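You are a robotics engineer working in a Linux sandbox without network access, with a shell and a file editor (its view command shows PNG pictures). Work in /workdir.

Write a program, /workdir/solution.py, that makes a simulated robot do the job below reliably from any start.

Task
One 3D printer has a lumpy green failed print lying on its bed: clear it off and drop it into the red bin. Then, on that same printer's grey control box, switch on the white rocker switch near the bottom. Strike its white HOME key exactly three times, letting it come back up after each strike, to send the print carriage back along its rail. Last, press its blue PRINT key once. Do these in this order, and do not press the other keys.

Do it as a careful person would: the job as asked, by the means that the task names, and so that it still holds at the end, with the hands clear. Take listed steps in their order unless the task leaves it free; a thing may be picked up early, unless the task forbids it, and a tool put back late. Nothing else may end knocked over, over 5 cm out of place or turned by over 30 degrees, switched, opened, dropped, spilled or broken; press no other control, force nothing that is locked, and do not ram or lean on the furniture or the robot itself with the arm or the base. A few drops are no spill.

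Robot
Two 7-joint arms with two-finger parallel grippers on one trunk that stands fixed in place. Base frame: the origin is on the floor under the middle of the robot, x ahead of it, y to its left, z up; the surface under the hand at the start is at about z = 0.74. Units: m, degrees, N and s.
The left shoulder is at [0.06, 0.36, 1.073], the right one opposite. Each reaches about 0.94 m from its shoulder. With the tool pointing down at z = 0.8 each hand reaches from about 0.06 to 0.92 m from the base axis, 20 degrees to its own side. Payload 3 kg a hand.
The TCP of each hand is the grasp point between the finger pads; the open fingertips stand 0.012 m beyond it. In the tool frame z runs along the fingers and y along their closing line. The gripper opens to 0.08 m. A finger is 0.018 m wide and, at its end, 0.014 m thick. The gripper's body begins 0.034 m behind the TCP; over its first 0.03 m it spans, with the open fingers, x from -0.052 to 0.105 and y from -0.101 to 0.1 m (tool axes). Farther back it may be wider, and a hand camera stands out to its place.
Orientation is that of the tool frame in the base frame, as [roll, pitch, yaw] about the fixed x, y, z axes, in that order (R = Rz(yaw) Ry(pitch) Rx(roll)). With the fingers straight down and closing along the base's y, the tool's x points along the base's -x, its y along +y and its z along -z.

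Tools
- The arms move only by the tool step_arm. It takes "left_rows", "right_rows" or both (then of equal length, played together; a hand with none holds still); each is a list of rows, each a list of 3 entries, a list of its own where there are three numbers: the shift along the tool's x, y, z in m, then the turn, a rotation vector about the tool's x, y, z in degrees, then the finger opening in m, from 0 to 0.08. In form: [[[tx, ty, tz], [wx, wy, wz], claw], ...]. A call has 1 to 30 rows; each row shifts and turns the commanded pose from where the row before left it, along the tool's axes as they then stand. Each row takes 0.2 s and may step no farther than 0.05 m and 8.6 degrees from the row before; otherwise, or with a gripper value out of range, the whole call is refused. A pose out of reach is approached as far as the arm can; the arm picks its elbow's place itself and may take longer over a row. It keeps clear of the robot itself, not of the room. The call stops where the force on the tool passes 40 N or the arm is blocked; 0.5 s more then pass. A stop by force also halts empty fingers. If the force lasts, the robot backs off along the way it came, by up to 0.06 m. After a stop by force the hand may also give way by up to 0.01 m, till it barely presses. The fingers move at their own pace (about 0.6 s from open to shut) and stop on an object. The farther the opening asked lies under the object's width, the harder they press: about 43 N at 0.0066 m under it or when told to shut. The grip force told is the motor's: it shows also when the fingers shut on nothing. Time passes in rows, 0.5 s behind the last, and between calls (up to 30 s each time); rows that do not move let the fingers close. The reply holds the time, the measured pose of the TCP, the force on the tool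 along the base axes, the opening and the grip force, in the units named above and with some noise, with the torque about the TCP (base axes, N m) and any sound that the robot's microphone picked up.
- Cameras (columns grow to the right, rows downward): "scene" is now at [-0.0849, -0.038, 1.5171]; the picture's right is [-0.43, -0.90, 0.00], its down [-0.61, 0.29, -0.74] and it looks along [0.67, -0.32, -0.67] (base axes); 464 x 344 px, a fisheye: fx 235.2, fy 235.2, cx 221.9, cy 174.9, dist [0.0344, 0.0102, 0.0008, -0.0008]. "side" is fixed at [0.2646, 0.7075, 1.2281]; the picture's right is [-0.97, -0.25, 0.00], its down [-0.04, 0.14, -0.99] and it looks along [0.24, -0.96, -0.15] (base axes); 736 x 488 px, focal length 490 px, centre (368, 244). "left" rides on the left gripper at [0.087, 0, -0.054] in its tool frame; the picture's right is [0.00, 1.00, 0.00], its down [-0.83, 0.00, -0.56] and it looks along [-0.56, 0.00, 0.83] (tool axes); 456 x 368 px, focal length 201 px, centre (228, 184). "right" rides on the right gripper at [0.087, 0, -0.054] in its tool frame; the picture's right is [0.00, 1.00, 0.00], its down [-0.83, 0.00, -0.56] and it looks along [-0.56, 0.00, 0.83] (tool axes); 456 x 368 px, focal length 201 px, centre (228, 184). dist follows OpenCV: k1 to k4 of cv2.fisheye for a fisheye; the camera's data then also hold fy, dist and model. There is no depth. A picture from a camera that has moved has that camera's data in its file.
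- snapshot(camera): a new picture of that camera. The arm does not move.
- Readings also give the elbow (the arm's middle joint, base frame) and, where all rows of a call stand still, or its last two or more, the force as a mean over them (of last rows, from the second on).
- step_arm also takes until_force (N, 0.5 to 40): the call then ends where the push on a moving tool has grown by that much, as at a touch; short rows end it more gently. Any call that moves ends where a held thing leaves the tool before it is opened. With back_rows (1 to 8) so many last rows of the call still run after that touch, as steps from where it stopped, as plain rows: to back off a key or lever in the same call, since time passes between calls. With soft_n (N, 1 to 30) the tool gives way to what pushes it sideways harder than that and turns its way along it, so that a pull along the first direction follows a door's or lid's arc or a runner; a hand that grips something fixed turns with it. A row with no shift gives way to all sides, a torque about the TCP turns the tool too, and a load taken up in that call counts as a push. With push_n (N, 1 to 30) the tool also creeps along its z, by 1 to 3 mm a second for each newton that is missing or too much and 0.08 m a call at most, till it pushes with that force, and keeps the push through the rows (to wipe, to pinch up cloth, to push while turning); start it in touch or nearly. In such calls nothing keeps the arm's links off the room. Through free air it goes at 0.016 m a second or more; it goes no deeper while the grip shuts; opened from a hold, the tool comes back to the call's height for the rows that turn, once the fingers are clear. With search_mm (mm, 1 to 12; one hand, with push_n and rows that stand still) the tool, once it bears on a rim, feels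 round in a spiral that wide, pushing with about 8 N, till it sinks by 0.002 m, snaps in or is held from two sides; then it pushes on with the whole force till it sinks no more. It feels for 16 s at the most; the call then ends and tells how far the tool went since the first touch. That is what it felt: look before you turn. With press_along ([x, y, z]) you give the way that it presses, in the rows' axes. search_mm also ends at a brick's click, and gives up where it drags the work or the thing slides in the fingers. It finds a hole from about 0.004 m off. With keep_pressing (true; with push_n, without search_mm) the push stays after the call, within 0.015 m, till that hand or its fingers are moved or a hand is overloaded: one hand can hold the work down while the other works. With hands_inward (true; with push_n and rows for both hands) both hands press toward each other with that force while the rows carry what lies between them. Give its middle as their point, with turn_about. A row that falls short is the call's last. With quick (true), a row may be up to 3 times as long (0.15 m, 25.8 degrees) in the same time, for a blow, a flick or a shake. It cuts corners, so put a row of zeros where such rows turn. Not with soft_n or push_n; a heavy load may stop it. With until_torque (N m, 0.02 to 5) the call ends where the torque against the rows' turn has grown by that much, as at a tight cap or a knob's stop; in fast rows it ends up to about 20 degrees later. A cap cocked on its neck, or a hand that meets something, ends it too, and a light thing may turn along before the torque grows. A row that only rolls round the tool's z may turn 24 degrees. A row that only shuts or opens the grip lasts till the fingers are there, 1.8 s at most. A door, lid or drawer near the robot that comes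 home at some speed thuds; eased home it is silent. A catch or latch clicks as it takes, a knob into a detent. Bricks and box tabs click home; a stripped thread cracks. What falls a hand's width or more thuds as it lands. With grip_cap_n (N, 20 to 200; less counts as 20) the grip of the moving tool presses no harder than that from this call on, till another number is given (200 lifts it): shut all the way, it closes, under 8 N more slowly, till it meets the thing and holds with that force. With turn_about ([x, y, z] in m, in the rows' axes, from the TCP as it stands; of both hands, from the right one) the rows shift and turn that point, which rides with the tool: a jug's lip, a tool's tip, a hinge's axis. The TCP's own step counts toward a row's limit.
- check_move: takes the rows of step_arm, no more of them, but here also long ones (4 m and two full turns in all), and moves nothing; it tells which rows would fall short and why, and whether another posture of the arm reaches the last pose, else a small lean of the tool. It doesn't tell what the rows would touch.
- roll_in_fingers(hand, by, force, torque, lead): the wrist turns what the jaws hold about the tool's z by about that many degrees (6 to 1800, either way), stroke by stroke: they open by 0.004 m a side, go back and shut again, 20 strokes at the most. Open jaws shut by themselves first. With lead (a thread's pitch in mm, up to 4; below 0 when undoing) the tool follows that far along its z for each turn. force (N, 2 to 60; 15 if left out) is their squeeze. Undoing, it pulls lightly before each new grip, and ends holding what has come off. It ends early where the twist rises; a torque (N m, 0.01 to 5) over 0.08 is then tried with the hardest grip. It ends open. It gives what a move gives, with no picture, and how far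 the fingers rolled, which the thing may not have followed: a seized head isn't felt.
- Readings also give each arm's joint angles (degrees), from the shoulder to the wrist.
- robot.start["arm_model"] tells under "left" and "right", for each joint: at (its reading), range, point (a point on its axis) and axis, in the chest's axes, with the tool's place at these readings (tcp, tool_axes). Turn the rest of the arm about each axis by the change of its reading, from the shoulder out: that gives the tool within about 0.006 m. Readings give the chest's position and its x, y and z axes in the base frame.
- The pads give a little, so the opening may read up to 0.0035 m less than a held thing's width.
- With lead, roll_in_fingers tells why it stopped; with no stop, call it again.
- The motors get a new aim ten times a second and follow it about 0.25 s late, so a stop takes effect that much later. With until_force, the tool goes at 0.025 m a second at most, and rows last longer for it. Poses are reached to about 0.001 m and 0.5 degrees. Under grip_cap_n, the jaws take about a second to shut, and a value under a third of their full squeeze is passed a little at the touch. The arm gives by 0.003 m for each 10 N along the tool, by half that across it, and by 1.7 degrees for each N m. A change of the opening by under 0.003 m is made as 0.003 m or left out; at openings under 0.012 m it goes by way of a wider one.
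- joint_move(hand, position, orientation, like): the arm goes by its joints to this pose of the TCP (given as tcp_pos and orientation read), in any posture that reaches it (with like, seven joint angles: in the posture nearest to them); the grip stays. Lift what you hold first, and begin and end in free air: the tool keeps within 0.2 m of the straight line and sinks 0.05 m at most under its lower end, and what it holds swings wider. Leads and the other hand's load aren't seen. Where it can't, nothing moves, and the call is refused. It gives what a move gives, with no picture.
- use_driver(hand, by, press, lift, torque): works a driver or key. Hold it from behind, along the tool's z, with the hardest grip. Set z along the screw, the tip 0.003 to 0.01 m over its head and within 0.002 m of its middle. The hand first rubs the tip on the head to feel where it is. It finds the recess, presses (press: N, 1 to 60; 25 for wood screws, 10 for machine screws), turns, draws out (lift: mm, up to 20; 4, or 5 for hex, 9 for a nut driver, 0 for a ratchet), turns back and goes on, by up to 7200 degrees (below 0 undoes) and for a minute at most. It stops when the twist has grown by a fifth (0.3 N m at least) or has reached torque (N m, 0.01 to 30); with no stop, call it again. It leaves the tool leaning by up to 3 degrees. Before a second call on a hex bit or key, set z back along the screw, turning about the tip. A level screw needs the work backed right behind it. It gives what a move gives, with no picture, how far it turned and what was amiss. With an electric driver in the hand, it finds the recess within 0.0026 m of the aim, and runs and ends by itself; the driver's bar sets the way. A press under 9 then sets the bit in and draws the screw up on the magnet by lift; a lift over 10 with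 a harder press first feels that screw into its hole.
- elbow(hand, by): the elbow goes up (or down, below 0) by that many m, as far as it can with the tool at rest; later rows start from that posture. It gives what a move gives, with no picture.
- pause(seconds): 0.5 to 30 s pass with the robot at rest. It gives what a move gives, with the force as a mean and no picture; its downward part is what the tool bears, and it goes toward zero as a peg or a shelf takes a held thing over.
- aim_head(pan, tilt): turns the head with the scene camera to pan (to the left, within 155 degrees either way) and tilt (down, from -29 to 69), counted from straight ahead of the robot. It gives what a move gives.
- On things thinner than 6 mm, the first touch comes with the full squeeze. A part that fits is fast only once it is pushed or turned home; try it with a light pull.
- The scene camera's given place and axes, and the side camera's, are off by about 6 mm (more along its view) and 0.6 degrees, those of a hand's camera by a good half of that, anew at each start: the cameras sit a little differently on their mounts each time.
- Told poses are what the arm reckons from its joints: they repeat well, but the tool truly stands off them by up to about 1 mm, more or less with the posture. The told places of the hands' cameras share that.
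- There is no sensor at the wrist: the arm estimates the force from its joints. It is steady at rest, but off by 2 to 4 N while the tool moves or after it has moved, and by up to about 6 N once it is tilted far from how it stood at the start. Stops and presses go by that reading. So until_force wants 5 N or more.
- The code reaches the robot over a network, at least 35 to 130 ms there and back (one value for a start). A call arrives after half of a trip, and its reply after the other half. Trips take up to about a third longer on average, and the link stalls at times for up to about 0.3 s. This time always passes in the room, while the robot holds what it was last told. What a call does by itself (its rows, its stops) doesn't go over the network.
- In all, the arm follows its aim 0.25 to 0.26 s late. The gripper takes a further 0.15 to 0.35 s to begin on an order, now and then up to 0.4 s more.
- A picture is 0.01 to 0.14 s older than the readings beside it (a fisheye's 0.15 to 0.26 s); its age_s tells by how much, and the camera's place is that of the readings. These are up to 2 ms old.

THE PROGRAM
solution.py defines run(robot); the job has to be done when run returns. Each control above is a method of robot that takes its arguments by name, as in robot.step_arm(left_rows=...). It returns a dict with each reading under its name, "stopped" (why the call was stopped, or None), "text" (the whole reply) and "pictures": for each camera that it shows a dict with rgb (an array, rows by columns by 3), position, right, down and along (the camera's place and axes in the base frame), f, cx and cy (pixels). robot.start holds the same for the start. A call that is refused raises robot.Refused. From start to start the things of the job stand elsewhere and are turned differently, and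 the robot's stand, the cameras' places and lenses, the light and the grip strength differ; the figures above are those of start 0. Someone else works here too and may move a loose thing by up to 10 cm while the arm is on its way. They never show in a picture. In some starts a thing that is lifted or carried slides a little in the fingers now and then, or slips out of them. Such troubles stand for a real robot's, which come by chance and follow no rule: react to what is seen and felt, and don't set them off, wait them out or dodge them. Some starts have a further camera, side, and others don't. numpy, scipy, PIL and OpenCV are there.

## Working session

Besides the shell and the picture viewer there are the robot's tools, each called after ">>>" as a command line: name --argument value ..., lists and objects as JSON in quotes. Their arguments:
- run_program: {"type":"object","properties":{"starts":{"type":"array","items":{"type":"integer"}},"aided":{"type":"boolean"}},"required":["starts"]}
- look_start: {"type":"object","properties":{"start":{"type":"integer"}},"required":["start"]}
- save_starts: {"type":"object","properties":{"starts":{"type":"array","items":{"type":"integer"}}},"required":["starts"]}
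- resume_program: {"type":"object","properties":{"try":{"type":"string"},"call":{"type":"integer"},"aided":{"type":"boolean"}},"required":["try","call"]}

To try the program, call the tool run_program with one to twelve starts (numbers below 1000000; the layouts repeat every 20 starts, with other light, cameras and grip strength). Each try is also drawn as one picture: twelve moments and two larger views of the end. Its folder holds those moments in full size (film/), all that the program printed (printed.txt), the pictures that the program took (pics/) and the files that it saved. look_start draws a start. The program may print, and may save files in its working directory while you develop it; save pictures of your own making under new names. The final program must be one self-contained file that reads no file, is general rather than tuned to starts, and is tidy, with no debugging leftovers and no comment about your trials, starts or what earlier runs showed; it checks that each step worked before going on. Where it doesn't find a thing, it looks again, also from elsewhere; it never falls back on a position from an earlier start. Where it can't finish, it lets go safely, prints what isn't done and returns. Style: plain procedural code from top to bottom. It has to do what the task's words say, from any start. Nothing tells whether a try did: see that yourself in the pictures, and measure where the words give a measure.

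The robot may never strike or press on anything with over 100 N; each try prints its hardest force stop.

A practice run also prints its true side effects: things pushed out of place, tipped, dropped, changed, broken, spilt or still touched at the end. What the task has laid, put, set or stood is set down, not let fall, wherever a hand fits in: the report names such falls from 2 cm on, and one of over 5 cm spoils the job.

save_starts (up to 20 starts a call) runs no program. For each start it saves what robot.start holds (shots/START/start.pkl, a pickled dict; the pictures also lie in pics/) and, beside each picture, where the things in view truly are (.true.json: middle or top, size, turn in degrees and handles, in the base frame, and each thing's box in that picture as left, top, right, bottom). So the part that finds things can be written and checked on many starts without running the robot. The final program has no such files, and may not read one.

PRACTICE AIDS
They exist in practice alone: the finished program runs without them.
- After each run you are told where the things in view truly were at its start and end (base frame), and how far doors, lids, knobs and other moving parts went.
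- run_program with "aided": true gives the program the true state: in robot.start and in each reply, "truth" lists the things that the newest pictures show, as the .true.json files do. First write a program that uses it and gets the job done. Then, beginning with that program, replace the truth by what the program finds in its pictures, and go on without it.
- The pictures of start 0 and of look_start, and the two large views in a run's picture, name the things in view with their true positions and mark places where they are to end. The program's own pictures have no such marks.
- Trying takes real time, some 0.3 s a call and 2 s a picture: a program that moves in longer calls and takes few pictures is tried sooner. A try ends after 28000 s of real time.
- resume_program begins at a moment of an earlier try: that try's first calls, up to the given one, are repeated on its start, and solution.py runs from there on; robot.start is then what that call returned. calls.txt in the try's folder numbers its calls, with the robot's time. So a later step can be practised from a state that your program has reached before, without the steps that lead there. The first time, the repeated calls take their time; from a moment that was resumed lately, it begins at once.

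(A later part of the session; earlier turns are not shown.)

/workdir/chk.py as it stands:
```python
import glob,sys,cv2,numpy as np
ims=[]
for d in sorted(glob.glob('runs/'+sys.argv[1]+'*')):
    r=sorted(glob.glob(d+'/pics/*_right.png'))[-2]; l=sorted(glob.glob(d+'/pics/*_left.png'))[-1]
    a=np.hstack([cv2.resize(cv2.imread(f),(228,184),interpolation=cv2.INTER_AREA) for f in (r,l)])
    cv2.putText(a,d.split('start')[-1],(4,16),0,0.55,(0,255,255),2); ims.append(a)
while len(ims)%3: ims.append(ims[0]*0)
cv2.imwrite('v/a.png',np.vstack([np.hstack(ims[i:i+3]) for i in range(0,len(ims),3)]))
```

>>> run_program --starts '[500001,511102,522203,533304,544410,555514,566615,577716,588818,599912,610007,621109]'

```text
start 500001: the program ran to its end; ended at 138 s after 96 calls; force stops 0; side effects: none; picture: runs/030_start500001/film.png
truly, at the start (base frame, m): failed print middle [0.604, -0.129, 0.848], turned -45.0 degrees; failed bin middle [0.492, -0.011, 0.77], turned -45.0 degrees; near printer power switch middle [0.701, 0.123, 0.875], turned to -7.0 degrees (shut -7.0, open 7.0); near printer home button middle [0.703, 0.119, 1.1], slid to -0.0 (shut 0.0, open 0.003); near printer print button middle [0.703, 0.119, 1.15], slid to -0.0 (shut 0.0, open 0.003); printed knob middle [0.801, 0.15, 1.224], turned -70.0 degrees; near printer load button middle [0.703, 0.119, 1.05], slid to -0.0 (shut 0.0, open 0.003)
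truly, at the end (base frame, m): failed print middle [0.488, 0.061, 0.755], turned -88.0 degrees; failed bin middle [0.492, -0.011, 0.77], turned -45.0 degrees; near printer power switch middle [0.701, 0.123, 0.875], turned to 7.0 degrees (shut -7.0, open 7.0); near printer home button middle [0.703, 0.119, 1.1], slid to -0.0 (shut 0.0, open 0.003); near printer print button middle [0.703, 0.119, 1.15], slid to -0.0 (shut 0.0, open 0.003); near printer load button middle [0.703, 0.119, 1.05], slid to -0.0 (shut 0.0, open 0.003); near printer heat button middle [0.703, 0.119, 1.0], slid to -0.0 (shut 0.0, open 0.003); printed knob middle [0.801, 0.15, 1.224], turned -70.0 degrees; near printer print head middle [0.755, -0.045, 0.933], slid to -0.0001 (shut 0.0, open 0.3); near printer guide tube middle [0.804, -0.193, 1.102]; failed print middle [0.437, 0.003, 0.755], turned -38.0 degrees; build sheet middle [0.652, -0.186, 0.835], turned -91.0 degrees; near printer bed middle [0.661, -0.186, 0.825], slid to 0.001 (shut -0.01, open 0.2); near printer gantry middle [0.778, -0.188, 0.945], slid to -0.0002 (shut 0.0, open 0.2); failed print middle [0.398, -0.033, 0.755], turned -48.0 degrees; failed print middle [0.436, -0.071, 0.755], turned -42.0 degrees
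truly, parts that move: near printer power switch turns from -7 (shut) to 7 (open) degrees: -7 at the start, -7 to 7 on the way, 7 at the end; near printer home button slides from 0 (shut) to 3 (open) mm: -0 at the start, -0 to -0 on the way, -0 at the end; near printer print button slides from 0 (shut) to 3 (open) mm: -0 at the start, -0 to -0 on the way, -0 at the end; near printer load button slides from 0 (shut) to 3 (open) mm: -0 at the start, -0 to -0 on the way, -0 at the end; near printer heat button slides from 0 (shut) to 3 (open) mm: -0 at the start, -0 to -0 on the way, -0 at the end; near printer bed slides from -10 (shut) to 200 (open) mm: -0 at the start, -0 to 189.8 on the way, 1 at the end; near printer gantry slides from 0 (shut) to 200 (open) mm: -0 at the start, -11.5 to -0 on the way, -0.2 at the end; near printer print head slides from 0 (shut) to 300 (open) mm: 200 at the start, -29.2 to 200 on the way, -0.1 at the end
Done: put the green print into the red bin
Done: switch the printer on
Done: strike HOME three times
Done: press PRINT

start 511102: the program ran to its end; ended at 143 s after 96 calls; force stops 0; side effects: none; picture: runs/030_start511102/film.png
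truly, at the start (base frame, m): failed print middle [0.639, -0.164, 0.848], turned -45.0 degrees; failed bin middle [0.527, -0.046, 0.77], turned -45.0 degrees; near printer power switch middle [0.736, 0.088, 0.875], turned to -7.0 degrees (shut -7.0, open 7.0); near printer home button middle [0.738, 0.084, 1.1], slid to -0.0 (shut 0.0, open 0.003); near printer print button middle [0.738, 0.084, 1.15], slid to -0.0 (shut 0.0, open 0.003); near printer guide tube middle [0.849, -0.332, 1.101]; printed knob middle [0.838, 0.086, 1.224], turned -70.0 degrees; near printer load button middle [0.738, 0.084, 1.05], slid to -0.0 (shut 0.0, open 0.003); near printer print head middle [0.789, -0.28, 0.933], slid to 0.2 (shut 0.0, open 0.3); near printer gantry middle [0.813, -0.223, 0.945], slid to -0.0 (shut 0.0, open 0.2); near printer heat button middle [0.738, 0.084, 1.0], slid to -0.0 (shut 0.0, open 0.003); filament coil middle [0.96, -0.408, 1.126], turned -90.0 degrees
truly, at the end (base frame, m): failed print middle [0.521, 0.025, 0.755], turned -88.0 degrees; failed bin middle [0.527, -0.046, 0.77], turned -45.0 degrees; near printer power switch middle [0.736, 0.088, 0.875], turned to 7.0 degrees (shut -7.0, open 7.0); near printer home button middle [0.738, 0.084, 1.1], slid to -0.0 (shut 0.0, open 0.003); near printer print button middle [0.738, 0.084, 1.15], slid to -0.0 (shut 0.0, open 0.003); near printer load button middle [0.738, 0.084, 1.05], slid to -0.0 (shut 0.0, open 0.003); near printer heat button middle [0.738, 0.084, 1.0], slid to -0.0 (shut 0.0, open 0.003); printed knob middle [0.838, 0.086, 1.224], turned -70.0 degrees; near printer print head middle [0.791, -0.08, 0.933], slid to -0.0001 (shut 0.0, open 0.3); failed print middle [0.472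, -0.032, 0.755], turned -38.0 degrees; build sheet middle [0.688, -0.221, 0.835], turned -90.0 degrees; near printer guide tube middle [0.839, -0.228, 1.102]; failed print middle [0.433, -0.068, 0.755], turned -48.0 degrees; near printer bed middle [0.696, -0.221, 0.825], slid to 0.001 (shut -0.01, open 0.2); failed print middle [0.471, -0.106, 0.755], turned -42.0 degrees
truly, parts that move: near printer power switch turns from -7 (shut) to 7 (open) degrees: -7 at the start, -7 to 7 on the way, 7 at the end; near printer home button slides from 0 (shut) to 3 (open) mm: -0 at the start, -0 to -0 on the way, -0 at the end; near printer print button slides from 0 (shut) to 3 (open) mm: -0 at the start, -0 to -0 on the way, -0 at the end; near printer load button slides from 0 (shut) to 3 (open) mm: -0 at the start, -0 to -0 on the way, -0 at the end; near printer print head slides from 0 (shut) to 300 (open) mm: 200 at the start, -29.2 to 200 on the way, -0.1 at the end; near printer gantry slides from 0 (shut) to 200 (open) mm: -0 at the start, -19.6 to -0 on the way, -0.2 at the end; near printer heat button slides from 0 (shut) to 3 (open) mm: -0 at the start, -0 to -0 on the way, -0 at the end; near printer bed slides from -10 (shut) to 200 (open) mm: -0 at the start, -0 to 189.8 on the way, 1 at the end
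Done: put the green print into the red bin
Done: switch the printer on
Done: strike HOME three times
Done: press PRINT

start 522203: the program ran to its end; ended at 159 s after 102 calls; force stops 0; side effects: none; picture: runs/030_start522203/film.png
truly, at the start (base frame, m): failed print middle [0.639, -0.094, 0.848], turned -45.0 degrees; failed bin middle [0.528, 0.046, 0.77], turned -56.0 degrees; near printer power switch middle [0.737, 0.158, 0.875], turned to -7.0 degrees (shut -7.0, open 7.0); near printer home button middle [0.738, 0.154, 1.1], slid to -0.0 (shut 0.0, open 0.003); near printer print button middle [0.738, 0.154, 1.15], slid to -0.0 (shut 0.0, open 0.003); near printer load button middle [0.738, 0.154, 1.05], slid to -0.0 (shut 0.0, open 0.003)
truly, at the end (base frame, m): failed print middle [0.551, 0.091, 0.755], turned -136.0 degrees; failed bin middle [0.528, 0.046, 0.77], turned -56.0 degrees; near printer power switch middle [0.737, 0.158, 0.875], turned to 7.0 degrees (shut -7.0, open 7.0); near printer home button middle [0.738, 0.154, 1.1], slid to -0.0 (shut 0.0, open 0.003); near printer print button middle [0.738, 0.154, 1.15], slid to -0.0 (shut 0.0, open 0.003); near printer load button middle [0.738, 0.154, 1.05], slid to -0.0 (shut 0.0, open 0.003); near printer heat button middle [0.738, 0.154, 1.0], slid to -0.0 (shut 0.0, open 0.003); printed knob middle [0.852, 0.202, 1.224], turned -71.0 degrees; near printer print head middle [0.791, -0.01, 0.933], slid to -0.0001 (shut 0.0, open 0.3); failed print middle [0.476, 0.072, 0.755], turned -49.0 degrees; failed print middle [0.431, 0.043, 0.755], turned -59.0 degrees; failed print middle [0.461, -0.001, 0.755], turned -53.0 degrees; near printer guide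 tube middle [0.839, -0.158, 1.102]
truly, parts that move: near printer power switch turns from -7 (shut) to 7 (open) degrees: -7 at the start, -7 to 7 on the way, 7 at the end; near printer home button slides from 0 (shut) to 3 (open) mm: -0 at the start, -0 to -0 on the way, -0 at the end; near printer print button slides from 0 (shut) to 3 (open) mm: -0 at the start, -0 to -0 on the way, -0 at the end; near printer load button slides from 0 (shut) to 3 (open) mm: -0 at the start, -0 to -0 on the way, -0 at the end; near printer bed slides from -10 (shut) to 200 (open) mm: -0 at the start, -0 to 189.8 on the way, 1 at the end; near printer gantry slides from 0 (shut) to 200 (open) mm: -0 at the start, -19.8 to -0 on the way, -0.2 at the end; near printer print head slides from 0 (shut) to 300 (open) mm: 200 at the start, -29.2 to 200 on the way, -0.1 at the end; near printer heat button slides from 0 (shut) to 3 (open) mm: -0 at the start, -0 to -0 on the way, -0 at the end
Done: put the green print into the red bin
Done: switch the printer on
Done: strike HOME three times
Done: press PRINT

start 533304: the program ran to its end; ended at 144 s after 96 calls; force stops 0; side effects: none; picture: runs/030_start533304/film.png
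truly, at the start (base frame, m): failed print middle [0.569, -0.165, 0.848], turned -45.0 degrees; failed bin middle [0.406, -0.107, 0.77], turned -8.0 degrees; near printer power switch middle [0.666, 0.087, 0.875], turned to -7.0 degrees (shut -7.0, open 7.0); near printer home button middle [0.668, 0.083, 1.1], slid to -0.0 (shut 0.0, open 0.003); near printer print button middle [0.668, 0.083, 1.15], slid to -0.0 (shut 0.0, open 0.003); printed knob middle [0.738, 0.087, 1.224], turned -71.0 degrees; near printer load button middle [0.668, 0.083, 1.05], slid to -0.0 (shut 0.0, open 0.003); near printer heat button middle [0.668, 0.083, 1.0], slid to -0.0 (shut 0.0, open 0.003)
truly, at the end (base frame, m): failed print middle [0.388, -0.068, 0.755], turned -52.0 degrees; failed bin middle [0.406, -0.107, 0.77], turned -8.0 degrees; near printer power switch middle [0.666, 0.087, 0.875], turned to 7.0 degrees (shut -7.0, open 7.0); near printer home button middle [0.668, 0.083, 1.1], slid to -0.0 (shut 0.0, open 0.003); near printer print button middle [0.668, 0.083, 1.15], slid to -0.0 (shut 0.0, open 0.003); near printer load button middle [0.668, 0.083, 1.05], slid to -0.0 (shut 0.0, open 0.003); near printer heat button middle [0.668, 0.083, 1.0], slid to -0.0 (shut 0.0, open 0.003); printed knob middle [0.738, 0.087, 1.224], turned -71.0 degrees; near printer guide tube middle [0.769, -0.228, 1.102]; near printer print head middle [0.72, -0.08, 0.933], slid to -0.0001 (shut 0.0, open 0.3); build sheet middle [0.617, -0.221, 0.835], turned -91.0 degrees; near printer gantry middle [0.742, -0.223, 0.945], slid to -0.0002 (shut 0.0, open 0.2); near printer bed middle [0.625, -0.221, 0.825], slid to 0.001 (shut -0.01, open 0.2); failed print middle [0.395, -0.189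, 0.755], turned -5.0 degrees; failed print middle [0.343, -0.181, 0.755], turned -11.0 degrees; failed print middle [0.352, -0.129, 0.755], turned -1.0 degrees
truly, parts that move: near printer power switch turns from -7 (shut) to 7 (open) degrees: -7 at the start, -7 to 7 on the way, 7 at the end; near printer home button slides from 0 (shut) to 3 (open) mm: -0 at the start, -0 to -0 on the way, -0 at the end; near printer print button slides from 0 (shut) to 3 (open) mm: -0 at the start, -0 to -0 on the way, -0 at the end; near printer load button slides from 0 (shut) to 3 (open) mm: -0 at the start, -0 to -0 on the way, -0 at the end; near printer heat button slides from 0 (shut) to 3 (open) mm: -0 at the start, -0 to -0 on the way, -0 at the end; near printer bed slides from -10 (shut) to 200 (open) mm: -0 at the start, -0 to 189.8 on the way, 1 at the end; near printer gantry slides from 0 (shut) to 200 (open) mm: -0 at the start, -19.8 to -0 on the way, -0.2 at the end; near printer print head slides from 0 (shut) to 300 (open) mm: 200 at the start, -29.2 to 200 on the way, -0.1 at the end
Done: put the green print into the red bin
Done: switch the printer on
Done: strike HOME three times
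Done: press PRINT

start 544410: the program ran to its end; ended at 155 s after 96 calls; force stops 0; side effects: none; picture: runs/030_start544410/film.png
truly, at the start (base frame, m): failed print middle [0.604, -0.059, 0.848], turned -45.0 degrees; failed bin middle [0.472, 0.054, 0.77], turned -67.0 degrees; near printer power switch middle [0.701, 0.193, 0.875], turned to -7.0 degrees (shut -7.0, open 7.0); near printer home button middle [0.703, 0.189, 1.1], slid to -0.0 (shut 0.0, open 0.003); near printer print button middle [0.703, 0.189, 1.15], slid to -0.0 (shut 0.0, open 0.003); printed knob middle [0.757, 0.238, 1.224], turned -70.0 degrees; near printer guide tube middle [0.814, -0.226, 1.101]; near printer load button middle [0.703, 0.189, 1.05], slid to -0.0 (shut 0.0, open 0.003); near printer heat button middle [0.703, 0.189, 1.0], slid to -0.0 (shut 0.0, open 0.003); near printer print head middle [0.754, -0.174, 0.933], slid to 0.2 (shut 0.0, open 0.3); near printer gantry middle [0.778, -0.117, 0.945], slid to -0.0 (shut 0.0, open 0.2)
truly, at the end (base frame, m): failed print middle [0.496, 0.112, 0.755], turned -121.0 degrees; failed bin middle [0.472, 0.054, 0.77], turned -67.0 degrees; near printer power switch middle [0.701, 0.193, 0.875], turned to 7.0 degrees (shut -7.0, open 7.0); near printer home button middle [0.703, 0.189, 1.1], slid to -0.0 (shut 0.0, open 0.003); near printer print button middle [0.703, 0.189, 1.15], slid to -0.0 (shut 0.0, open 0.003); near printer load button middle [0.703, 0.189, 1.05], slid to -0.0 (shut 0.0, open 0.003); near printer heat button middle [0.703, 0.189, 1.0], slid to -0.0 (shut 0.0, open 0.003); printed knob middle [0.757, 0.238, 1.224], turned -70.0 degrees; near printer print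 head middle [0.755, 0.026, 0.933], slid to -0.0001 (shut 0.0, open 0.3); failed print middle [0.426, 0.09, 0.755], turned -60.0 degrees; failed print middle [0.377, 0.07, 0.755], turned -70.0 degrees; near printer guide tube middle [0.804, -0.122, 1.102]; failed print middle [0.397, 0.021, 0.755], turned -65.0 degrees; build sheet middle [0.652, -0.115, 0.835], turned -91.0 degrees
truly, parts that move: near printer power switch turns from -7 (shut) to 7 (open) degrees: -7 at the start, -7 to 7 on the way, 7 at the end; near printer home button slides from 0 (shut) to 3 (open) mm: -0 at the start, -0 to -0 on the way, -0 at the end; near printer print button slides from 0 (shut) to 3 (open) mm: -0 at the start, -0 to -0 on the way, -0 at the end; near printer load button slides from 0 (shut) to 3 (open) mm: -0 at the start, -0 to -0 on the way, -0 at the end; near printer heat button slides from 0 (shut) to 3 (open) mm: -0 at the start, -0 to -0 on the way, -0 at the end; near printer print head slides from 0 (shut) to 300 (open) mm: 200 at the start, -29.2 to 200 on the way, -0.1 at the end; near printer gantry slides from 0 (shut) to 200 (open) mm: -0 at the start, -3.9 to -0 on the way, -0.2 at the end; near printer bed slides from -10 (shut) to 200 (open) mm: -0 at the start, -0 to 189.8 on the way, 1 at the end
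Done: put the green print into the red bin
Done: switch the printer on
Done: strike HOME three times
Done: press PRINT

start 555514: the program ran to its end; ended at 141 s after 95 calls; force stops 0; side effects: none; picture: runs/030_start555514/film.png
truly, at the start (base frame, m): failed print middle [0.604, -0.129, 0.848], turned -45.0 degrees; failed bin middle [0.47, 0.006, 0.77], turned -54.0 degrees; near printer power switch middle [0.701, 0.123, 0.875], turned to -7.0 degrees (shut -7.0, open 7.0); near printer home button middle [0.703, 0.119, 1.1], slid to -0.0 (shut 0.0, open 0.003); near printer print button middle [0.703, 0.119, 1.15], slid to -0.0 (shut 0.0, open 0.003); printed knob middle [0.804, 0.154, 1.224], turned -70.0 degrees; near printer load button middle [0.703, 0.119, 1.05], slid to -0.0 (shut 0.0, open 0.003); near printer heat button middle [0.703, 0.119, 1.0], slid to -0.0 (shut 0.0, open 0.003); near printer guide tube middle [0.814, -0.297, 1.101]
truly, at the end (base frame, m): failed print middle [0.49, 0.06, 0.755], turned -123.0 degrees; failed bin middle [0.47, 0.006, 0.77], turned -54.0 degrees; near printer power switch middle [0.701, 0.123, 0.875], turned to 7.0 degrees (shut -7.0, open 7.0); near printer home button middle [0.703, 0.119, 1.1], slid to -0.0 (shut 0.0, open 0.003); near printer print button middle [0.703, 0.119, 1.15], slid to -0.0 (shut 0.0, open 0.003); near printer load button middle [0.703, 0.119, 1.05], slid to -0.0 (shut 0.0, open 0.003); near printer heat button middle [0.703, 0.119, 1.0], slid to -0.0 (shut 0.0, open 0.003); printed knob middle [0.804, 0.154, 1.224], turned -70.0 degrees; near printer print head middle [0.755, -0.045, 0.933], slid to -0.0001 (shut 0.0, open 0.3); near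 printer guide tube middle [0.804, -0.193, 1.102]; failed print middle [0.416, 0.03, 0.755], turned -47.0 degrees; build sheet middle [0.652, -0.186, 0.835], turned -91.0 degrees; near printer bed middle [0.661, -0.186, 0.825], slid to 0.001 (shut -0.01, open 0.2); failed print middle [0.373, -0.001, 0.755], turned -57.0 degrees; near printer gantry middle [0.778, -0.188, 0.945], slid to -0.0002 (shut 0.0, open 0.2); failed print middle [0.404, -0.044, 0.755], turned -51.0 degrees
truly, parts that move: near printer power switch turns from -7 (shut) to 7 (open) degrees: -7 at the start, -7 to 7 on the way, 7 at the end; near printer home button slides from 0 (shut) to 3 (open) mm: -0 at the start, -0 to -0 on the way, -0 at the end; near printer print button slides from 0 (shut) to 3 (open) mm: -0 at the start, -0 to -0 on the way, -0 at the end; near printer load button slides from 0 (shut) to 3 (open) mm: -0 at the start, -0 to -0 on the way, -0 at the end; near printer heat button slides from 0 (shut) to 3 (open) mm: -0 at the start, -0 to -0 on the way, -0 at the end; near printer bed slides from -10 (shut) to 200 (open) mm: -0 at the start, -0 to 189.8 on the way, 1 at the end; near printer gantry slides from 0 (shut) to 200 (open) mm: -0 at the start, -19.8 to -0 on the way, -0.2 at the end; near printer print head slides from 0 (shut) to 300 (open) mm: 200 at the start, -27 to 200 on the way, -0.1 at the end
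Done: put the green print into the red bin
Done: switch the printer on
Done: strike HOME three times
Done: press PRINT

start 566615: the program ran to its end; ended at 170 s after 123 calls; force stops 0; side effects: none; picture: runs/030_start566615/film.png
truly, at the start (base frame, m): failed print middle [0.604, -0.129, 0.848], turned -45.0 degrees; failed bin middle [0.446, -0.046, 0.77], turned -38.0 degrees; near printer power switch middle [0.701, 0.123, 0.875], turned to -7.0 degrees (shut -7.0, open 7.0); near printer home button middle [0.703, 0.119, 1.1], slid to -0.0 (shut 0.0, open 0.003); near printer print button middle [0.703, 0.119, 1.15], slid to -0.0 (shut 0.0, open 0.003); printed knob middle [0.804, 0.154, 1.224], turned -70.0 degrees; near printer load button middle [0.703, 0.119, 1.05], slid to -0.0 (shut 0.0, open 0.003); near printer heat button middle [0.703, 0.119, 1.0], slid to -0.0 (shut 0.0, open 0.003)
truly, at the end (base frame, m): failed print middle [0.452, 0.02, 0.755], turned -106.0 degrees; failed bin middle [0.446, -0.046, 0.77], turned -38.0 degrees; near printer power switch middle [0.701, 0.123, 0.875], turned to 7.0 degrees (shut -7.0, open 7.0); near printer home button middle [0.703, 0.119, 1.1], slid to -0.0 (shut 0.0, open 0.003); near printer print button middle [0.703, 0.119, 1.15], slid to -0.0 (shut 0.0, open 0.003); near printer load button middle [0.703, 0.119, 1.05], slid to -0.0 (shut 0.0, open 0.003); near printer heat button middle [0.703, 0.119, 1.0], slid to -0.0 (shut 0.0, open 0.003); printed knob middle [0.804, 0.154, 1.224], turned -70.0 degrees; near printer print head middle [0.755, -0.045, 0.933], slid to -0.0001 (shut 0.0, open 0.3); near printer guide tube middle [0.804, -0.193, 1.102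]; build sheet middle [0.652, -0.186, 0.835], turned -91.0 degrees; near printer bed middle [0.661, -0.186, 0.825], slid to 0.001 (shut -0.01, open 0.2); near printer gantry middle [0.778, -0.188, 0.945], slid to -0.0002 (shut 0.0, open 0.2); failed print middle [0.389, -0.037, 0.755], turned -31.0 degrees; failed print middle [0.396, -0.111, 0.755], turned -36.0 degrees
truly, parts that move: near printer power switch turns from -7 (shut) to 7 (open) degrees: -7 at the start, -7 to 7 on the way, 7 at the end; near printer home button slides from 0 (shut) to 3 (open) mm: -0 at the start, -0 to -0 on the way, -0 at the end; near printer print button slides from 0 (shut) to 3 (open) mm: -0 at the start, -0 to -0 on the way, -0 at the end; near printer load button slides from 0 (shut) to 3 (open) mm: -0 at the start, -0 to -0 on the way, -0 at the end; near printer heat button slides from 0 (shut) to 3 (open) mm: -0 at the start, -0 to -0 on the way, -0 at the end; near printer bed slides from -10 (shut) to 200 (open) mm: -0 at the start, -0 to 189.8 on the way, 1 at the end; near printer gantry slides from 0 (shut) to 200 (open) mm: -0 at the start, -12.7 to -0 on the way, -0.2 at the end; near printer print head slides from 0 (shut) to 300 (open) mm: 200 at the start, -29.2 to 200 on the way, -0.1 at the end
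The print is not in the bin yet; taking it again.
Done: put the green print into the red bin
Done: switch the printer on
Done: strike HOME three times
Done: press PRINT

start 577716: the program ran to its end; ended at 151 s after 96 calls; force stops 0; side effects: none; picture: runs/030_start577716/film.png
truly, at the start (base frame, m): failed print middle [0.569, -0.165, 0.848], turned -45.0 degrees; failed bin middle [0.457, -0.046, 0.77], turned -45.0 degrees; near printer power switch middle [0.666, 0.087, 0.875], turned to -7.0 degrees (shut -7.0, open 7.0); near printer home button middle [0.668, 0.083, 1.1], slid to -0.0 (shut 0.0, open 0.003); near printer print button middle [0.668, 0.083, 1.15], slid to -0.0 (shut 0.0, open 0.003); printed knob middle [0.772, 0.121, 1.224], turned -71.0 degrees; near printer guide tube middle [0.778, -0.332, 1.101]; near printer load button middle [0.668, 0.083, 1.05], slid to -0.0 (shut 0.0, open 0.003); near printer heat button middle [0.668, 0.083, 1.0], slid to -0.0 (shut 0.0, open 0.003); near printer gantry middle [0.742, -0.223, 0.945], slid to -0.0 (shut 0.0, open 0.2); near printer print head middle [0.718, -0.28, 0.933], slid to 0.2 (shut 0.0, open 0.3); near printer cable loom middle [0.857, -0.153, 1.005]
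truly, at the end (base frame, m): failed print middle [0.458, 0.016, 0.755], turned -93.0 degrees; failed bin middle [0.457, -0.046, 0.77], turned -45.0 degrees; near printer power switch middle [0.666, 0.087, 0.875], turned to 7.0 degrees (shut -7.0, open 7.0); near printer home button middle [0.668, 0.083, 1.1], slid to -0.0 (shut 0.0, open 0.003); near printer print button middle [0.668, 0.083, 1.15], slid to -0.0 (shut 0.0, open 0.003); near printer load button middle [0.668, 0.083, 1.05], slid to -0.0 (shut 0.0, open 0.003); near printer heat button middle [0.668, 0.083, 1.0], slid to -0.0 (shut 0.0, open 0.003); printed knob middle [0.772, 0.121, 1.224], turned -71.0 degrees; near printer guide tube middle [0.769, -0.228, 1.102]; near printer print head middle [0.72, -0.08, 0.933], slid to -0.0001 (shut 0.0, open 0.3); build sheet middle [0.617, -0.221, 0.835], turned -91.0 degrees; near printer gantry middle [0.742, -0.223, 0.945], slid to -0.0002 (shut 0.0, open 0.2); near printer bed middle [0.625, -0.221, 0.825], slid to 0.001 (shut -0.01, open 0.2); failed print middle [0.401, -0.032, 0.755], turned -38.0 degrees; failed print middle [0.363, -0.069, 0.755], turned -48.0 degrees; failed print middle [0.4, -0.106, 0.755], turned -42.0 degrees
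truly, parts that move: near printer power switch turns from -7 (shut) to 7 (open) degrees: -7 at the start, -7 to 7 on the way, 7 at the end; near printer home button slides from 0 (shut) to 3 (open) mm: -0 at the start, -0 to -0 on the way, -0 at the end; near printer print button slides from 0 (shut) to 3 (open) mm: -0 at the start, -0 to -0 on the way, -0 at the end; near printer load button slides from 0 (shut) to 3 (open) mm: -0 at the start, -0 to -0 on the way, -0 at the end; near printer heat button slides from 0 (shut) to 3 (open) mm: -0 at the start, -0 to -0 on the way, -0 at the end; near printer gantry slides from 0 (shut) to 200 (open) mm: -0 at the start, -12.4 to -0 on the way, -0.2 at the end; near printer print head slides from 0 (shut) to 300 (open) mm: 200 at the start, -29.2 to 200 on the way, -0.1 at the end; near printer bed slides from -10 (shut) to 200 (open) mm: -0 at the start, -0 to 189.8 on the way, 1 at the end
Done: put the green print into the red bin
Done: switch the printer on
Done: strike HOME three times
Done: press PRINT

start 588818: the program ran to its end; ended at 153 s after 96 calls; force stops 0; side effects: none; picture: runs/030_start588818/film.png
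truly, at the start (base frame, m): failed print middle [0.569, -0.165, 0.848], turned -45.0 degrees; failed bin middle [0.457, -0.046, 0.77], turned -45.0 degrees; near printer power switch middle [0.666, 0.087, 0.875], turned to -7.0 degrees (shut -7.0, open 7.0); near printer home button middle [0.668, 0.083, 1.1], slid to -0.0 (shut 0.0, open 0.003); near printer print button middle [0.668, 0.083, 1.15], slid to -0.0 (shut 0.0, open 0.003); printed knob middle [0.778, 0.127, 1.224], turned -71.0 degrees; near printer load button middle [0.668, 0.083, 1.05], slid to -0.0 (shut 0.0, open 0.003); near printer heat button middle [0.668, 0.083, 1.0], slid to -0.0 (shut 0.0, open 0.003); near printer guide tube middle [0.778, -0.332, 1.101]
truly, at the end (base frame, m): failed print middle [0.454, 0.024, 0.755], turned -88.0 degrees; failed bin middle [0.457, -0.046, 0.77], turned -45.0 degrees; near printer power switch middle [0.666, 0.087, 0.875], turned to 7.0 degrees (shut -7.0, open 7.0); near printer home button middle [0.668, 0.083, 1.1], slid to -0.0 (shut 0.0, open 0.003); near printer print button middle [0.668, 0.083, 1.15], slid to -0.0 (shut 0.0, open 0.003); near printer load button middle [0.668, 0.083, 1.05], slid to -0.0 (shut 0.0, open 0.003); near printer heat button middle [0.668, 0.083, 1.0], slid to -0.0 (shut 0.0, open 0.003); printed knob middle [0.778, 0.127, 1.224], turned -71.0 degrees; near printer guide tube middle [0.769, -0.228, 1.102]; near printer print head middle [0.72, -0.08, 0.933], slid to -0.0001 (shut 0.0, open 0.3); build sheet middle [0.617, -0.221, 0.835], turned -91.0 degrees; near printer gantry middle [0.742, -0.223, 0.945], slid to -0.0002 (shut 0.0, open 0.2); near printer bed middle [0.625, -0.221, 0.825], slid to 0.001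 (shut -0.01, open 0.2); failed print middle [0.401, -0.032, 0.755], turned -38.0 degrees; failed print middle [0.363, -0.069, 0.755], turned -48.0 degrees; failed print middle [0.4, -0.106, 0.755], turned -42.0 degrees
truly, parts that move: near printer power switch turns from -7 (shut) to 7 (open) degrees: -7 at the start, -7 to 7 on the way, 7 at the end; near printer home button slides from 0 (shut) to 3 (open) mm: -0 at the start, -0 to -0 on the way, -0 at the end; near printer print button slides from 0 (shut) to 3 (open) mm: -0 at the start, -0 to -0 on the way, -0 at the end; near printer load button slides from 0 (shut) to 3 (open) mm: -0 at the start, -0 to -0 on the way, -0 at the end; near printer heat button slides from 0 (shut) to 3 (open) mm: -0 at the start, -0 to -0 on the way, -0 at the end; near printer bed slides from -10 (shut) to 200 (open) mm: -0 at the start, -0 to 189.8 on the way, 1 at the end; near printer gantry slides from 0 (shut) to 200 (open) mm: -0 at the start, -18.6 to -0 on the way, -0.2 at the end; near printer print head slides from 0 (shut) to 300 (open) mm: 200 at the start, -29 to 200 on the way, -0.1 at the end
Done: put the green print into the red bin
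Done: switch the printer on
Done: strike HOME three times
Done: press PRINT

start 599912: the program ran to its end; ended at 148 s after 98 calls; force stops 0; side effects: none; picture: runs/030_start599912/film.png
truly, at the start (base frame, m): failed print middle [0.604, -0.059, 0.848], turned -45.0 degrees; failed bin middle [0.478, 0.048, 0.77], turned -28.0 degrees; near printer power switch middle [0.701, 0.193, 0.875], turned to -7.0 degrees (shut -7.0, open 7.0); near printer home button middle [0.703, 0.189, 1.1], slid to -0.0 (shut 0.0, open 0.003); near printer print button middle [0.703, 0.189, 1.15], slid to -0.0 (shut 0.0, open 0.003); printed knob middle [0.813, 0.233, 1.224], turned -71.0 degrees; near printer load button middle [0.703, 0.189, 1.05], slid to -0.0 (shut 0.0, open 0.003); near printer guide tube middle [0.814, -0.226, 1.101]; near printer heat button middle [0.703, 0.189, 1.0], slid to -0.0 (shut 0.0, open 0.003)
truly, at the end (base frame, m): failed print middle [0.464, 0.104, 0.755], turned -80.0 degrees; failed bin middle [0.478, 0.048, 0.77], turned -28.0 degrees; near printer power switch middle [0.701, 0.193, 0.875], turned to 7.0 degrees (shut -7.0, open 7.0); near printer home button middle [0.703, 0.189, 1.1], slid to -0.0 (shut 0.0, open 0.003); near printer print button middle [0.703, 0.189, 1.15], slid to -0.0 (shut 0.0, open 0.003); near printer load button middle [0.703, 0.189, 1.05], slid to -0.0 (shut 0.0, open 0.003); near printer heat button middle [0.703, 0.189, 1.0], slid to -0.0 (shut 0.0, open 0.003); printed knob middle [0.813, 0.233, 1.224], turned -71.0 degrees; near printer print head middle [0.755, 0.026, 0.933], slid to -0.0001 (shut 0.0, open 0.3); failed print middle [0.42, 0.045, 0.755], turned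 -21.0 degrees; near printer guide tube middle [0.804, -0.122, 1.102]; build sheet middle [0.652, -0.115, 0.835], turned -91.0 degrees; failed print middle [0.394, -0.001, 0.755], turned -30.0 degrees
truly, parts that move: near printer power switch turns from -7 (shut) to 7 (open) degrees: -7 at the start, -7 to 7 on the way, 7 at the end; near printer home button slides from 0 (shut) to 3 (open) mm: -0 at the start, -0 to -0 on the way, -0 at the end; near printer print button slides from 0 (shut) to 3 (open) mm: -0 at the start, -0 to -0 on the way, -0 at the end; near printer load button slides from 0 (shut) to 3 (open) mm: -0 at the start, -0 to -0 on the way, -0 at the end; near printer heat button slides from 0 (shut) to 3 (open) mm: -0 at the start, -0 to -0 on the way, -0 at the end; near printer bed slides from -10 (shut) to 200 (open) mm: -0 at the start, -0 to 189.8 on the way, 1 at the end; near printer gantry slides from 0 (shut) to 200 (open) mm: -0 at the start, -17.4 to -0 on the way, -0.2 at the end; near printer print head slides from 0 (shut) to 300 (open) mm: 200 at the start, -29.2 to 200 on the way, -0.1 at the end
Done: put the green print into the red bin
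Done: switch the printer on
Done: strike HOME three times
Done: press PRINT

start 610007: the program ran to its end; ended at 140 s after 96 calls; force stops 0; side effects: none; picture: runs/030_start610007/film.png
truly, at the start (base frame, m): failed print middle [0.604, -0.129, 0.848], turned -45.0 degrees; failed bin middle [0.492, -0.011, 0.77], turned -45.0 degrees; near printer power switch middle [0.701, 0.123, 0.875], turned to -7.0 degrees (shut -7.0, open 7.0); near printer home button middle [0.703, 0.119, 1.1], slid to -0.0 (shut 0.0, open 0.003); near printer print button middle [0.703, 0.119, 1.15], slid to -0.0 (shut 0.0, open 0.003); printed knob middle [0.764, 0.16, 1.224], turned -70.0 degrees; near printer load button middle [0.703, 0.119, 1.05], slid to -0.0 (shut 0.0, open 0.003); near printer heat button middle [0.703, 0.119, 1.0], slid to -0.0 (shut 0.0, open 0.003); near printer guide tube middle [0.814, -0.297, 1.101]
truly, at the end (base frame, m): failed print middle [0.493, 0.056, 0.755], turned -89.0 degrees; failed bin middle [0.492, -0.011, 0.77], turned -45.0 degrees; near printer power switch middle [0.701, 0.123, 0.875], turned to 7.0 degrees (shut -7.0, open 7.0); near printer home button middle [0.703, 0.119, 1.1], slid to -0.0 (shut 0.0, open 0.003); near printer print button middle [0.703, 0.119, 1.15], slid to -0.0 (shut 0.0, open 0.003); near printer load button middle [0.703, 0.119, 1.05], slid to -0.0 (shut 0.0, open 0.003); near printer heat button middle [0.703, 0.119, 1.0], slid to -0.0 (shut 0.0, open 0.003); printed knob middle [0.764, 0.16, 1.224], turned -70.0 degrees; near printer print head middle [0.755, -0.045, 0.933], slid to -0.0001 (shut 0.0, open 0.3); near printer guide tube middle [0.804, -0.193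, 1.102]; failed print middle [0.437, 0.003, 0.755], turned -38.0 degrees; build sheet middle [0.652, -0.186, 0.835], turned -91.0 degrees; near printer bed middle [0.661, -0.186, 0.825], slid to 0.001 (shut -0.01, open 0.2); near printer gantry middle [0.778, -0.188, 0.945], slid to -0.0002 (shut 0.0, open 0.2); failed print middle [0.398, -0.033, 0.755], turned -48.0 degrees; failed print middle [0.436, -0.071, 0.755], turned -42.0 degrees
truly, parts that move: near printer power switch turns from -7 (shut) to 7 (open) degrees: -7 at the start, -7 to 7 on the way, 7 at the end; near printer home button slides from 0 (shut) to 3 (open) mm: -0 at the start, -0 to -0 on the way, -0 at the end; near printer print button slides from 0 (shut) to 3 (open) mm: -0 at the start, -0 to -0 on the way, -0 at the end; near printer load button slides from 0 (shut) to 3 (open) mm: -0 at the start, -0 to -0 on the way, -0 at the end; near printer heat button slides from 0 (shut) to 3 (open) mm: -0 at the start, -0 to -0 on the way, -0 at the end; near printer bed slides from -10 (shut) to 200 (open) mm: -0 at the start, -0 to 189.8 on the way, 1 at the end; near printer gantry slides from 0 (shut) to 200 (open) mm: -0 at the start, -10 to -0 on the way, -0.2 at the end; near printer print head slides from 0 (shut) to 300 (open) mm: 200 at the start, -29.2 to 200 on the way, -0.1 at the end
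Done: put the green print into the red bin
Done: switch the printer on
Done: strike HOME three times
Done: press PRINT

start 621109: the program ran to its end; ended at 141 s after 96 calls; force stops 0; side effects: none; picture: runs/030_start621109/film.png
truly, at the start (base frame, m): failed print middle [0.569, -0.094, 0.848], turned -45.0 degrees; failed bin middle [0.457, 0.024, 0.77], turned -45.0 degrees; near printer power switch middle [0.666, 0.158, 0.875], turned to -7.0 degrees (shut -7.0, open 7.0); near printer home button middle [0.668, 0.154, 1.1], slid to -0.0 (shut 0.0, open 0.003); near printer print button middle [0.668, 0.154, 1.15], slid to -0.0 (shut 0.0, open 0.003); printed knob middle [0.782, 0.202, 1.224], turned -71.0 degrees; near printer load button middle [0.668, 0.154, 1.05], slid to -0.0 (shut 0.0, open 0.003); near printer guide tube middle [0.778, -0.261, 1.101]; near printer heat button middle [0.668, 0.154, 1.0], slid to -0.0 (shut 0.0, open 0.003)
truly, at the end (base frame, m): failed print middle [0.461, 0.085, 0.755], turned -90.0 degrees; failed bin middle [0.457, 0.024, 0.77], turned -45.0 degrees; near printer power switch middle [0.666, 0.158, 0.875], turned to 7.0 degrees (shut -7.0, open 7.0); near printer home button middle [0.668, 0.154, 1.1], slid to -0.0 (shut 0.0, open 0.003); near printer print button middle [0.668, 0.154, 1.15], slid to -0.0 (shut 0.0, open 0.003); near printer load button middle [0.668, 0.154, 1.05], slid to -0.0 (shut 0.0, open 0.003); near printer heat button middle [0.668, 0.154, 1.0], slid to -0.0 (shut 0.0, open 0.003); printed knob middle [0.782, 0.202, 1.224], turned -71.0 degrees; near printer print head middle [0.72, -0.01, 0.933], slid to -0.0001 (shut 0.0, open 0.3); near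 printer guide tube middle [0.769, -0.158, 1.102]; build sheet middle [0.617, -0.15, 0.835], turned -91.0 degrees; failed print middle [0.401, 0.039, 0.755], turned -38.0 degrees; near printer gantry middle [0.742, -0.152, 0.945], slid to -0.0002 (shut 0.0, open 0.2); near printer bed middle [0.625, -0.151, 0.825], slid to 0.001 (shut -0.01, open 0.2); failed print middle [0.363, 0.002, 0.755], turned -48.0 degrees; failed print middle [0.4, -0.036, 0.755], turned -42.0 degrees
truly, parts that move: near printer power switch turns from -7 (shut) to 7 (open) degrees: -7 at the start, -7 to 7 on the way, 7 at the end; near printer home button slides from 0 (shut) to 3 (open) mm: -0 at the start, -0 to -0 on the way, -0 at the end; near printer print button slides from 0 (shut) to 3 (open) mm: -0 at the start, -0 to -0 on the way, -0 at the end; near printer load button slides from 0 (shut) to 3 (open) mm: -0 at the start, -0 to -0 on the way, -0 at the end; near printer heat button slides from 0 (shut) to 3 (open) mm: -0 at the start, -0 to -0 on the way, -0 at the end; near printer bed slides from -10 (shut) to 200 (open) mm: -0 at the start, -0 to 189.8 on the way, 1 at the end; near printer print head slides from 0 (shut) to 300 (open) mm: 200 at the start, -29.2 to 200 on the way, -0.1 at the end; near printer gantry slides from 0 (shut) to 200 (open) mm: -0 at the start, -10 to -0 on the way, -0.2 at the end
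Done: put the green print into the red bin
Done: switch the printer on
Done: strike HOME three times
Done: press PRINT
```

```bash
cd /workdir && python3 chk.py 030 >/dev/null 2>&1; for d in runs/030_*; do echo -n "$(basename $d) $(awk '/pause/{n++} END{print n}' $d/calls.txt); "; done; echo; cat runs/030_start566615/calls.txt | head -70 | tr '\n' ';'; ls runs/030_start566615/pics | head -40 | tr '\n' ' '; cat mo.py | head -30
```

```text
030_start500001 6; 030_start511102 6; 030_start522203 6; 030_start533304 6; 030_start544410 6; 030_start555514 6; 030_start566615 6; 030_start577716 6; 030_start588818 6; 030_start599912 7; 030_start610007 6; 030_start621109 6; 
1 1.8 s step_arm;2 3.4 s step_arm;3 3.4 s snapshot;4 5.6 s step_arm;5 5.6 s snapshot;6 7.8 s step_arm;7 7.9 s snapshot;8 9.2 s step_arm;9 9.3 s snapshot;10 12.2 s step_arm;11 12.2 s snapshot;12 13.4 s step_arm;13 13.4 s snapshot;14 14.6 s step_arm;15 14.7 s snapshot;16 15.9 s step_arm;17 15.9 s snapshot;18 17.5 s step_arm;19 17.5 s snapshot;20 19.5 s step_arm;21 19.5 s snapshot;22 23.9 s step_arm;23 23.9 s snapshot;24 26.3 s step_arm;25 26.3 s snapshot;26 29.5 s step_arm;27 29.6 s snapshot;28 31.7 s step_arm;29 33.3 s step_arm;30 35.0 s step_arm;31 36.6 s step_arm;32 37.9 s step_arm;33 39.4 s step_arm;34 39.5 s snapshot;35 41.2 s step_arm;36 41.2 s snapshot;37 43.4 s step_arm;38 43.5 s snapshot;39 44.6 s step_arm;40 44.7 s snapshot;41 45.7 s step_arm;42 45.7 s snapshot;43 48.1 s step_arm;44 48.2 s snapshot;45 51.3 s step_arm;46 51.4 s snapshot;47 54.0 s step_arm;48 55.3 s step_arm;49 57.5 s step_arm;50 59.4 s step_arm;51 59.5 s snapshot;52 64.5 s step_arm;53 66.4 s step_arm;54 70.0 s step_arm;55 71.3 s step_arm;56 72.6 s step_arm;57 72.7 s snapshot;58 74.5 s step_arm;59 74.5 s snapshot;60 76.7 s step_arm;61 80.4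 s joint_move;62 81.7 s step_arm;63 81.8 s snapshot;64 83.5 s step_arm;65 83.5 s snapshot;66 85.1 s step_arm;67 85.2 s snapshot;68 86.4 s step_arm;69 86.4 s snapshot;70 87.6 s step_arm;000_left.json 000_left.png 000_right.json 000_right.png 000_scene.json 000_scene.png 000_side.json 000_side.png 003_right.json 003_right.png 006_right.json 006_right.png 008_right.json 008_right.png 010_right.json 010_right.png 013_right.json 013_right.png 015_right.json 015_right.png 017_right.json 017_right.png 019_right.json 019_right.png 022_right.json 022_right.png 024_right.json 024_right.png 027_right.json 027_right.png 029_right.json 029_right.png 032_right.json 032_right.png 040_right.json 040_right.png 043_right.json 043_right.png 045_right.json 045_right.png import cv2,numpy as np,sys
out=sys.argv[1]; n=int(sys.argv[2]); sc=float(sys.argv[3]); fs=sys.argv[4:]
ims=[]
for f in fs:
    im=cv2.resize(cv2.imread(f),(int(456*sc),int(368*sc)),interpolation=cv2.INTER_CUBIC)
    cv2.putText(im,f.replace('runs/','').replace('pics/','')[:-4],(5,15),0,0.5,(0,255,255),1); ims.append(im)
while len(ims)%n: ims.append(np.zeros_like(ims[0]))
cv2.imwrite(out,np.vstack([np.hstack(ims[i:i+n]) for i in range(0,len(ims),n)]))
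```

View /workdir/v/a.png

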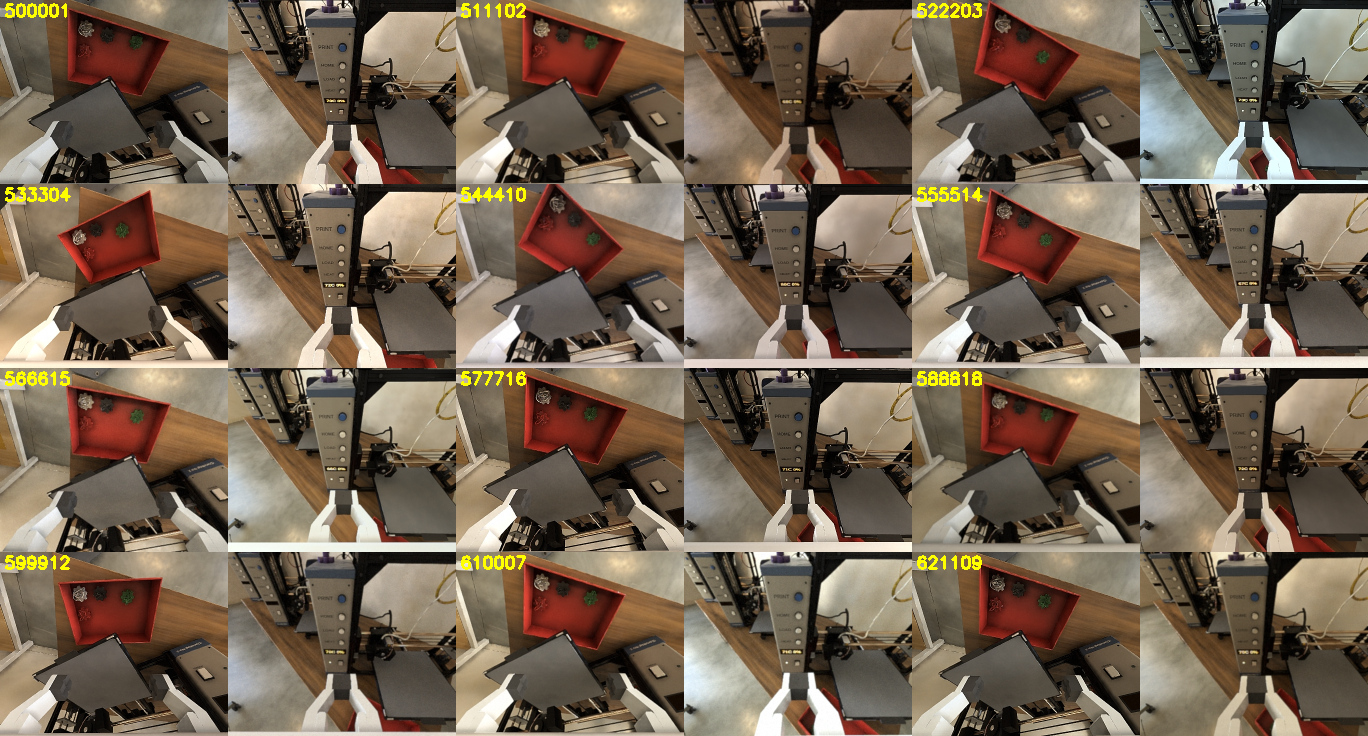

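View /workdir/runs/030_start566615/film.png

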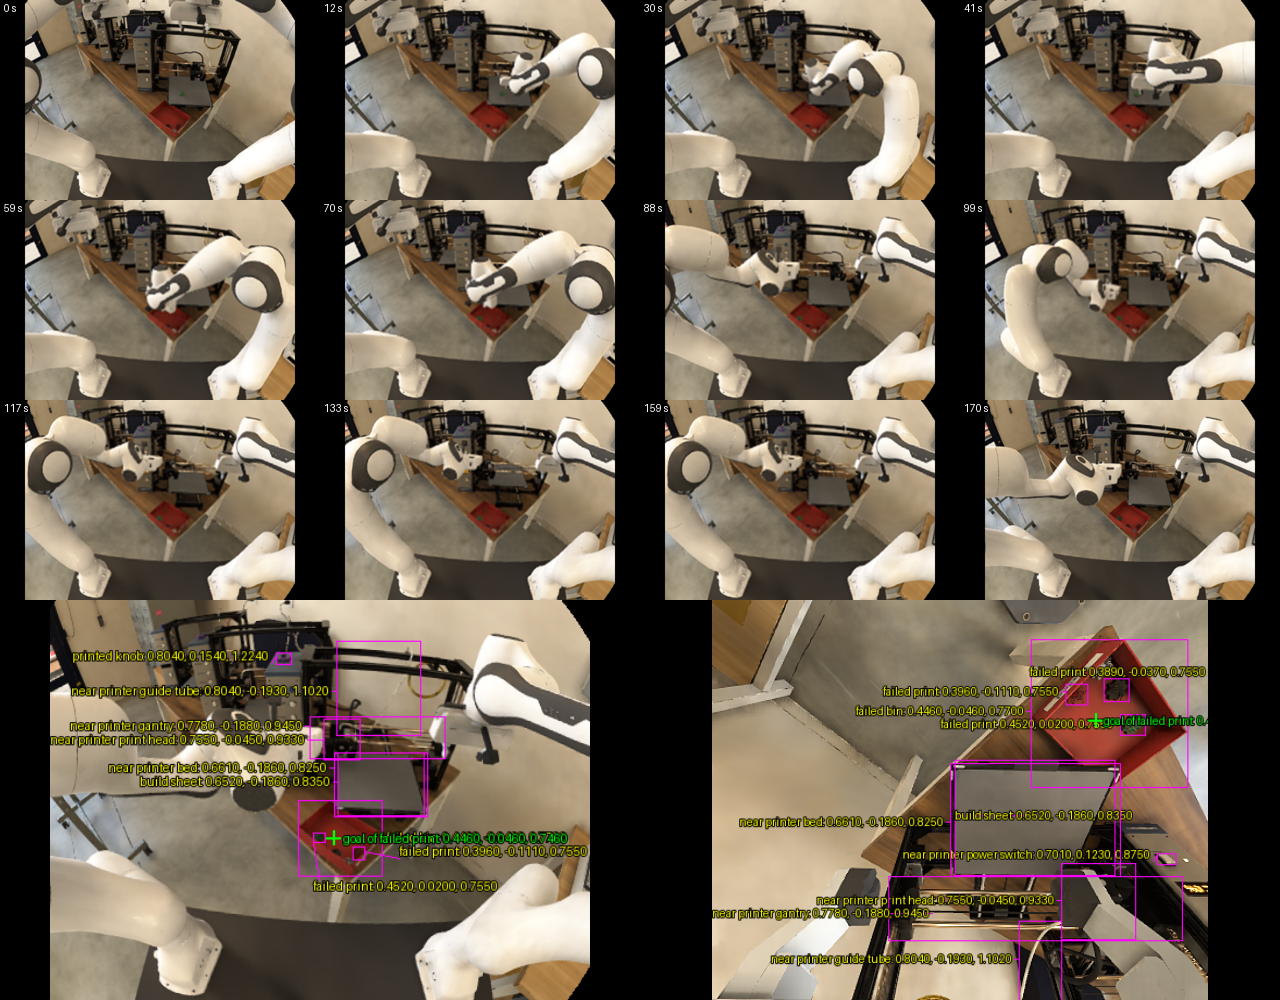

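```bash
cd /workdir && python3 mo.py v/b.png 3 0.9 runs/030_start566615/pics/{017,024,029,032,040,043}_right.png; cmp solution.py v/final_a.py && echo same; python3 -m py_compile solution.py && echo ok; grep -nE "open\(|pickle|truth|imwrite|#" solution.py
```

```text
same
ok
29:# ---------------------------------------------------------------- cameras
81:# ---------------------------------------------------------------- finding things
311:# ---------------------------------------------------------------- room for the hand
364:# ---------------------------------------------------------------- moving
450:# ---------------------------------------------------------------- the failed print
641:# ---------------------------------------------------------------- the control box
```

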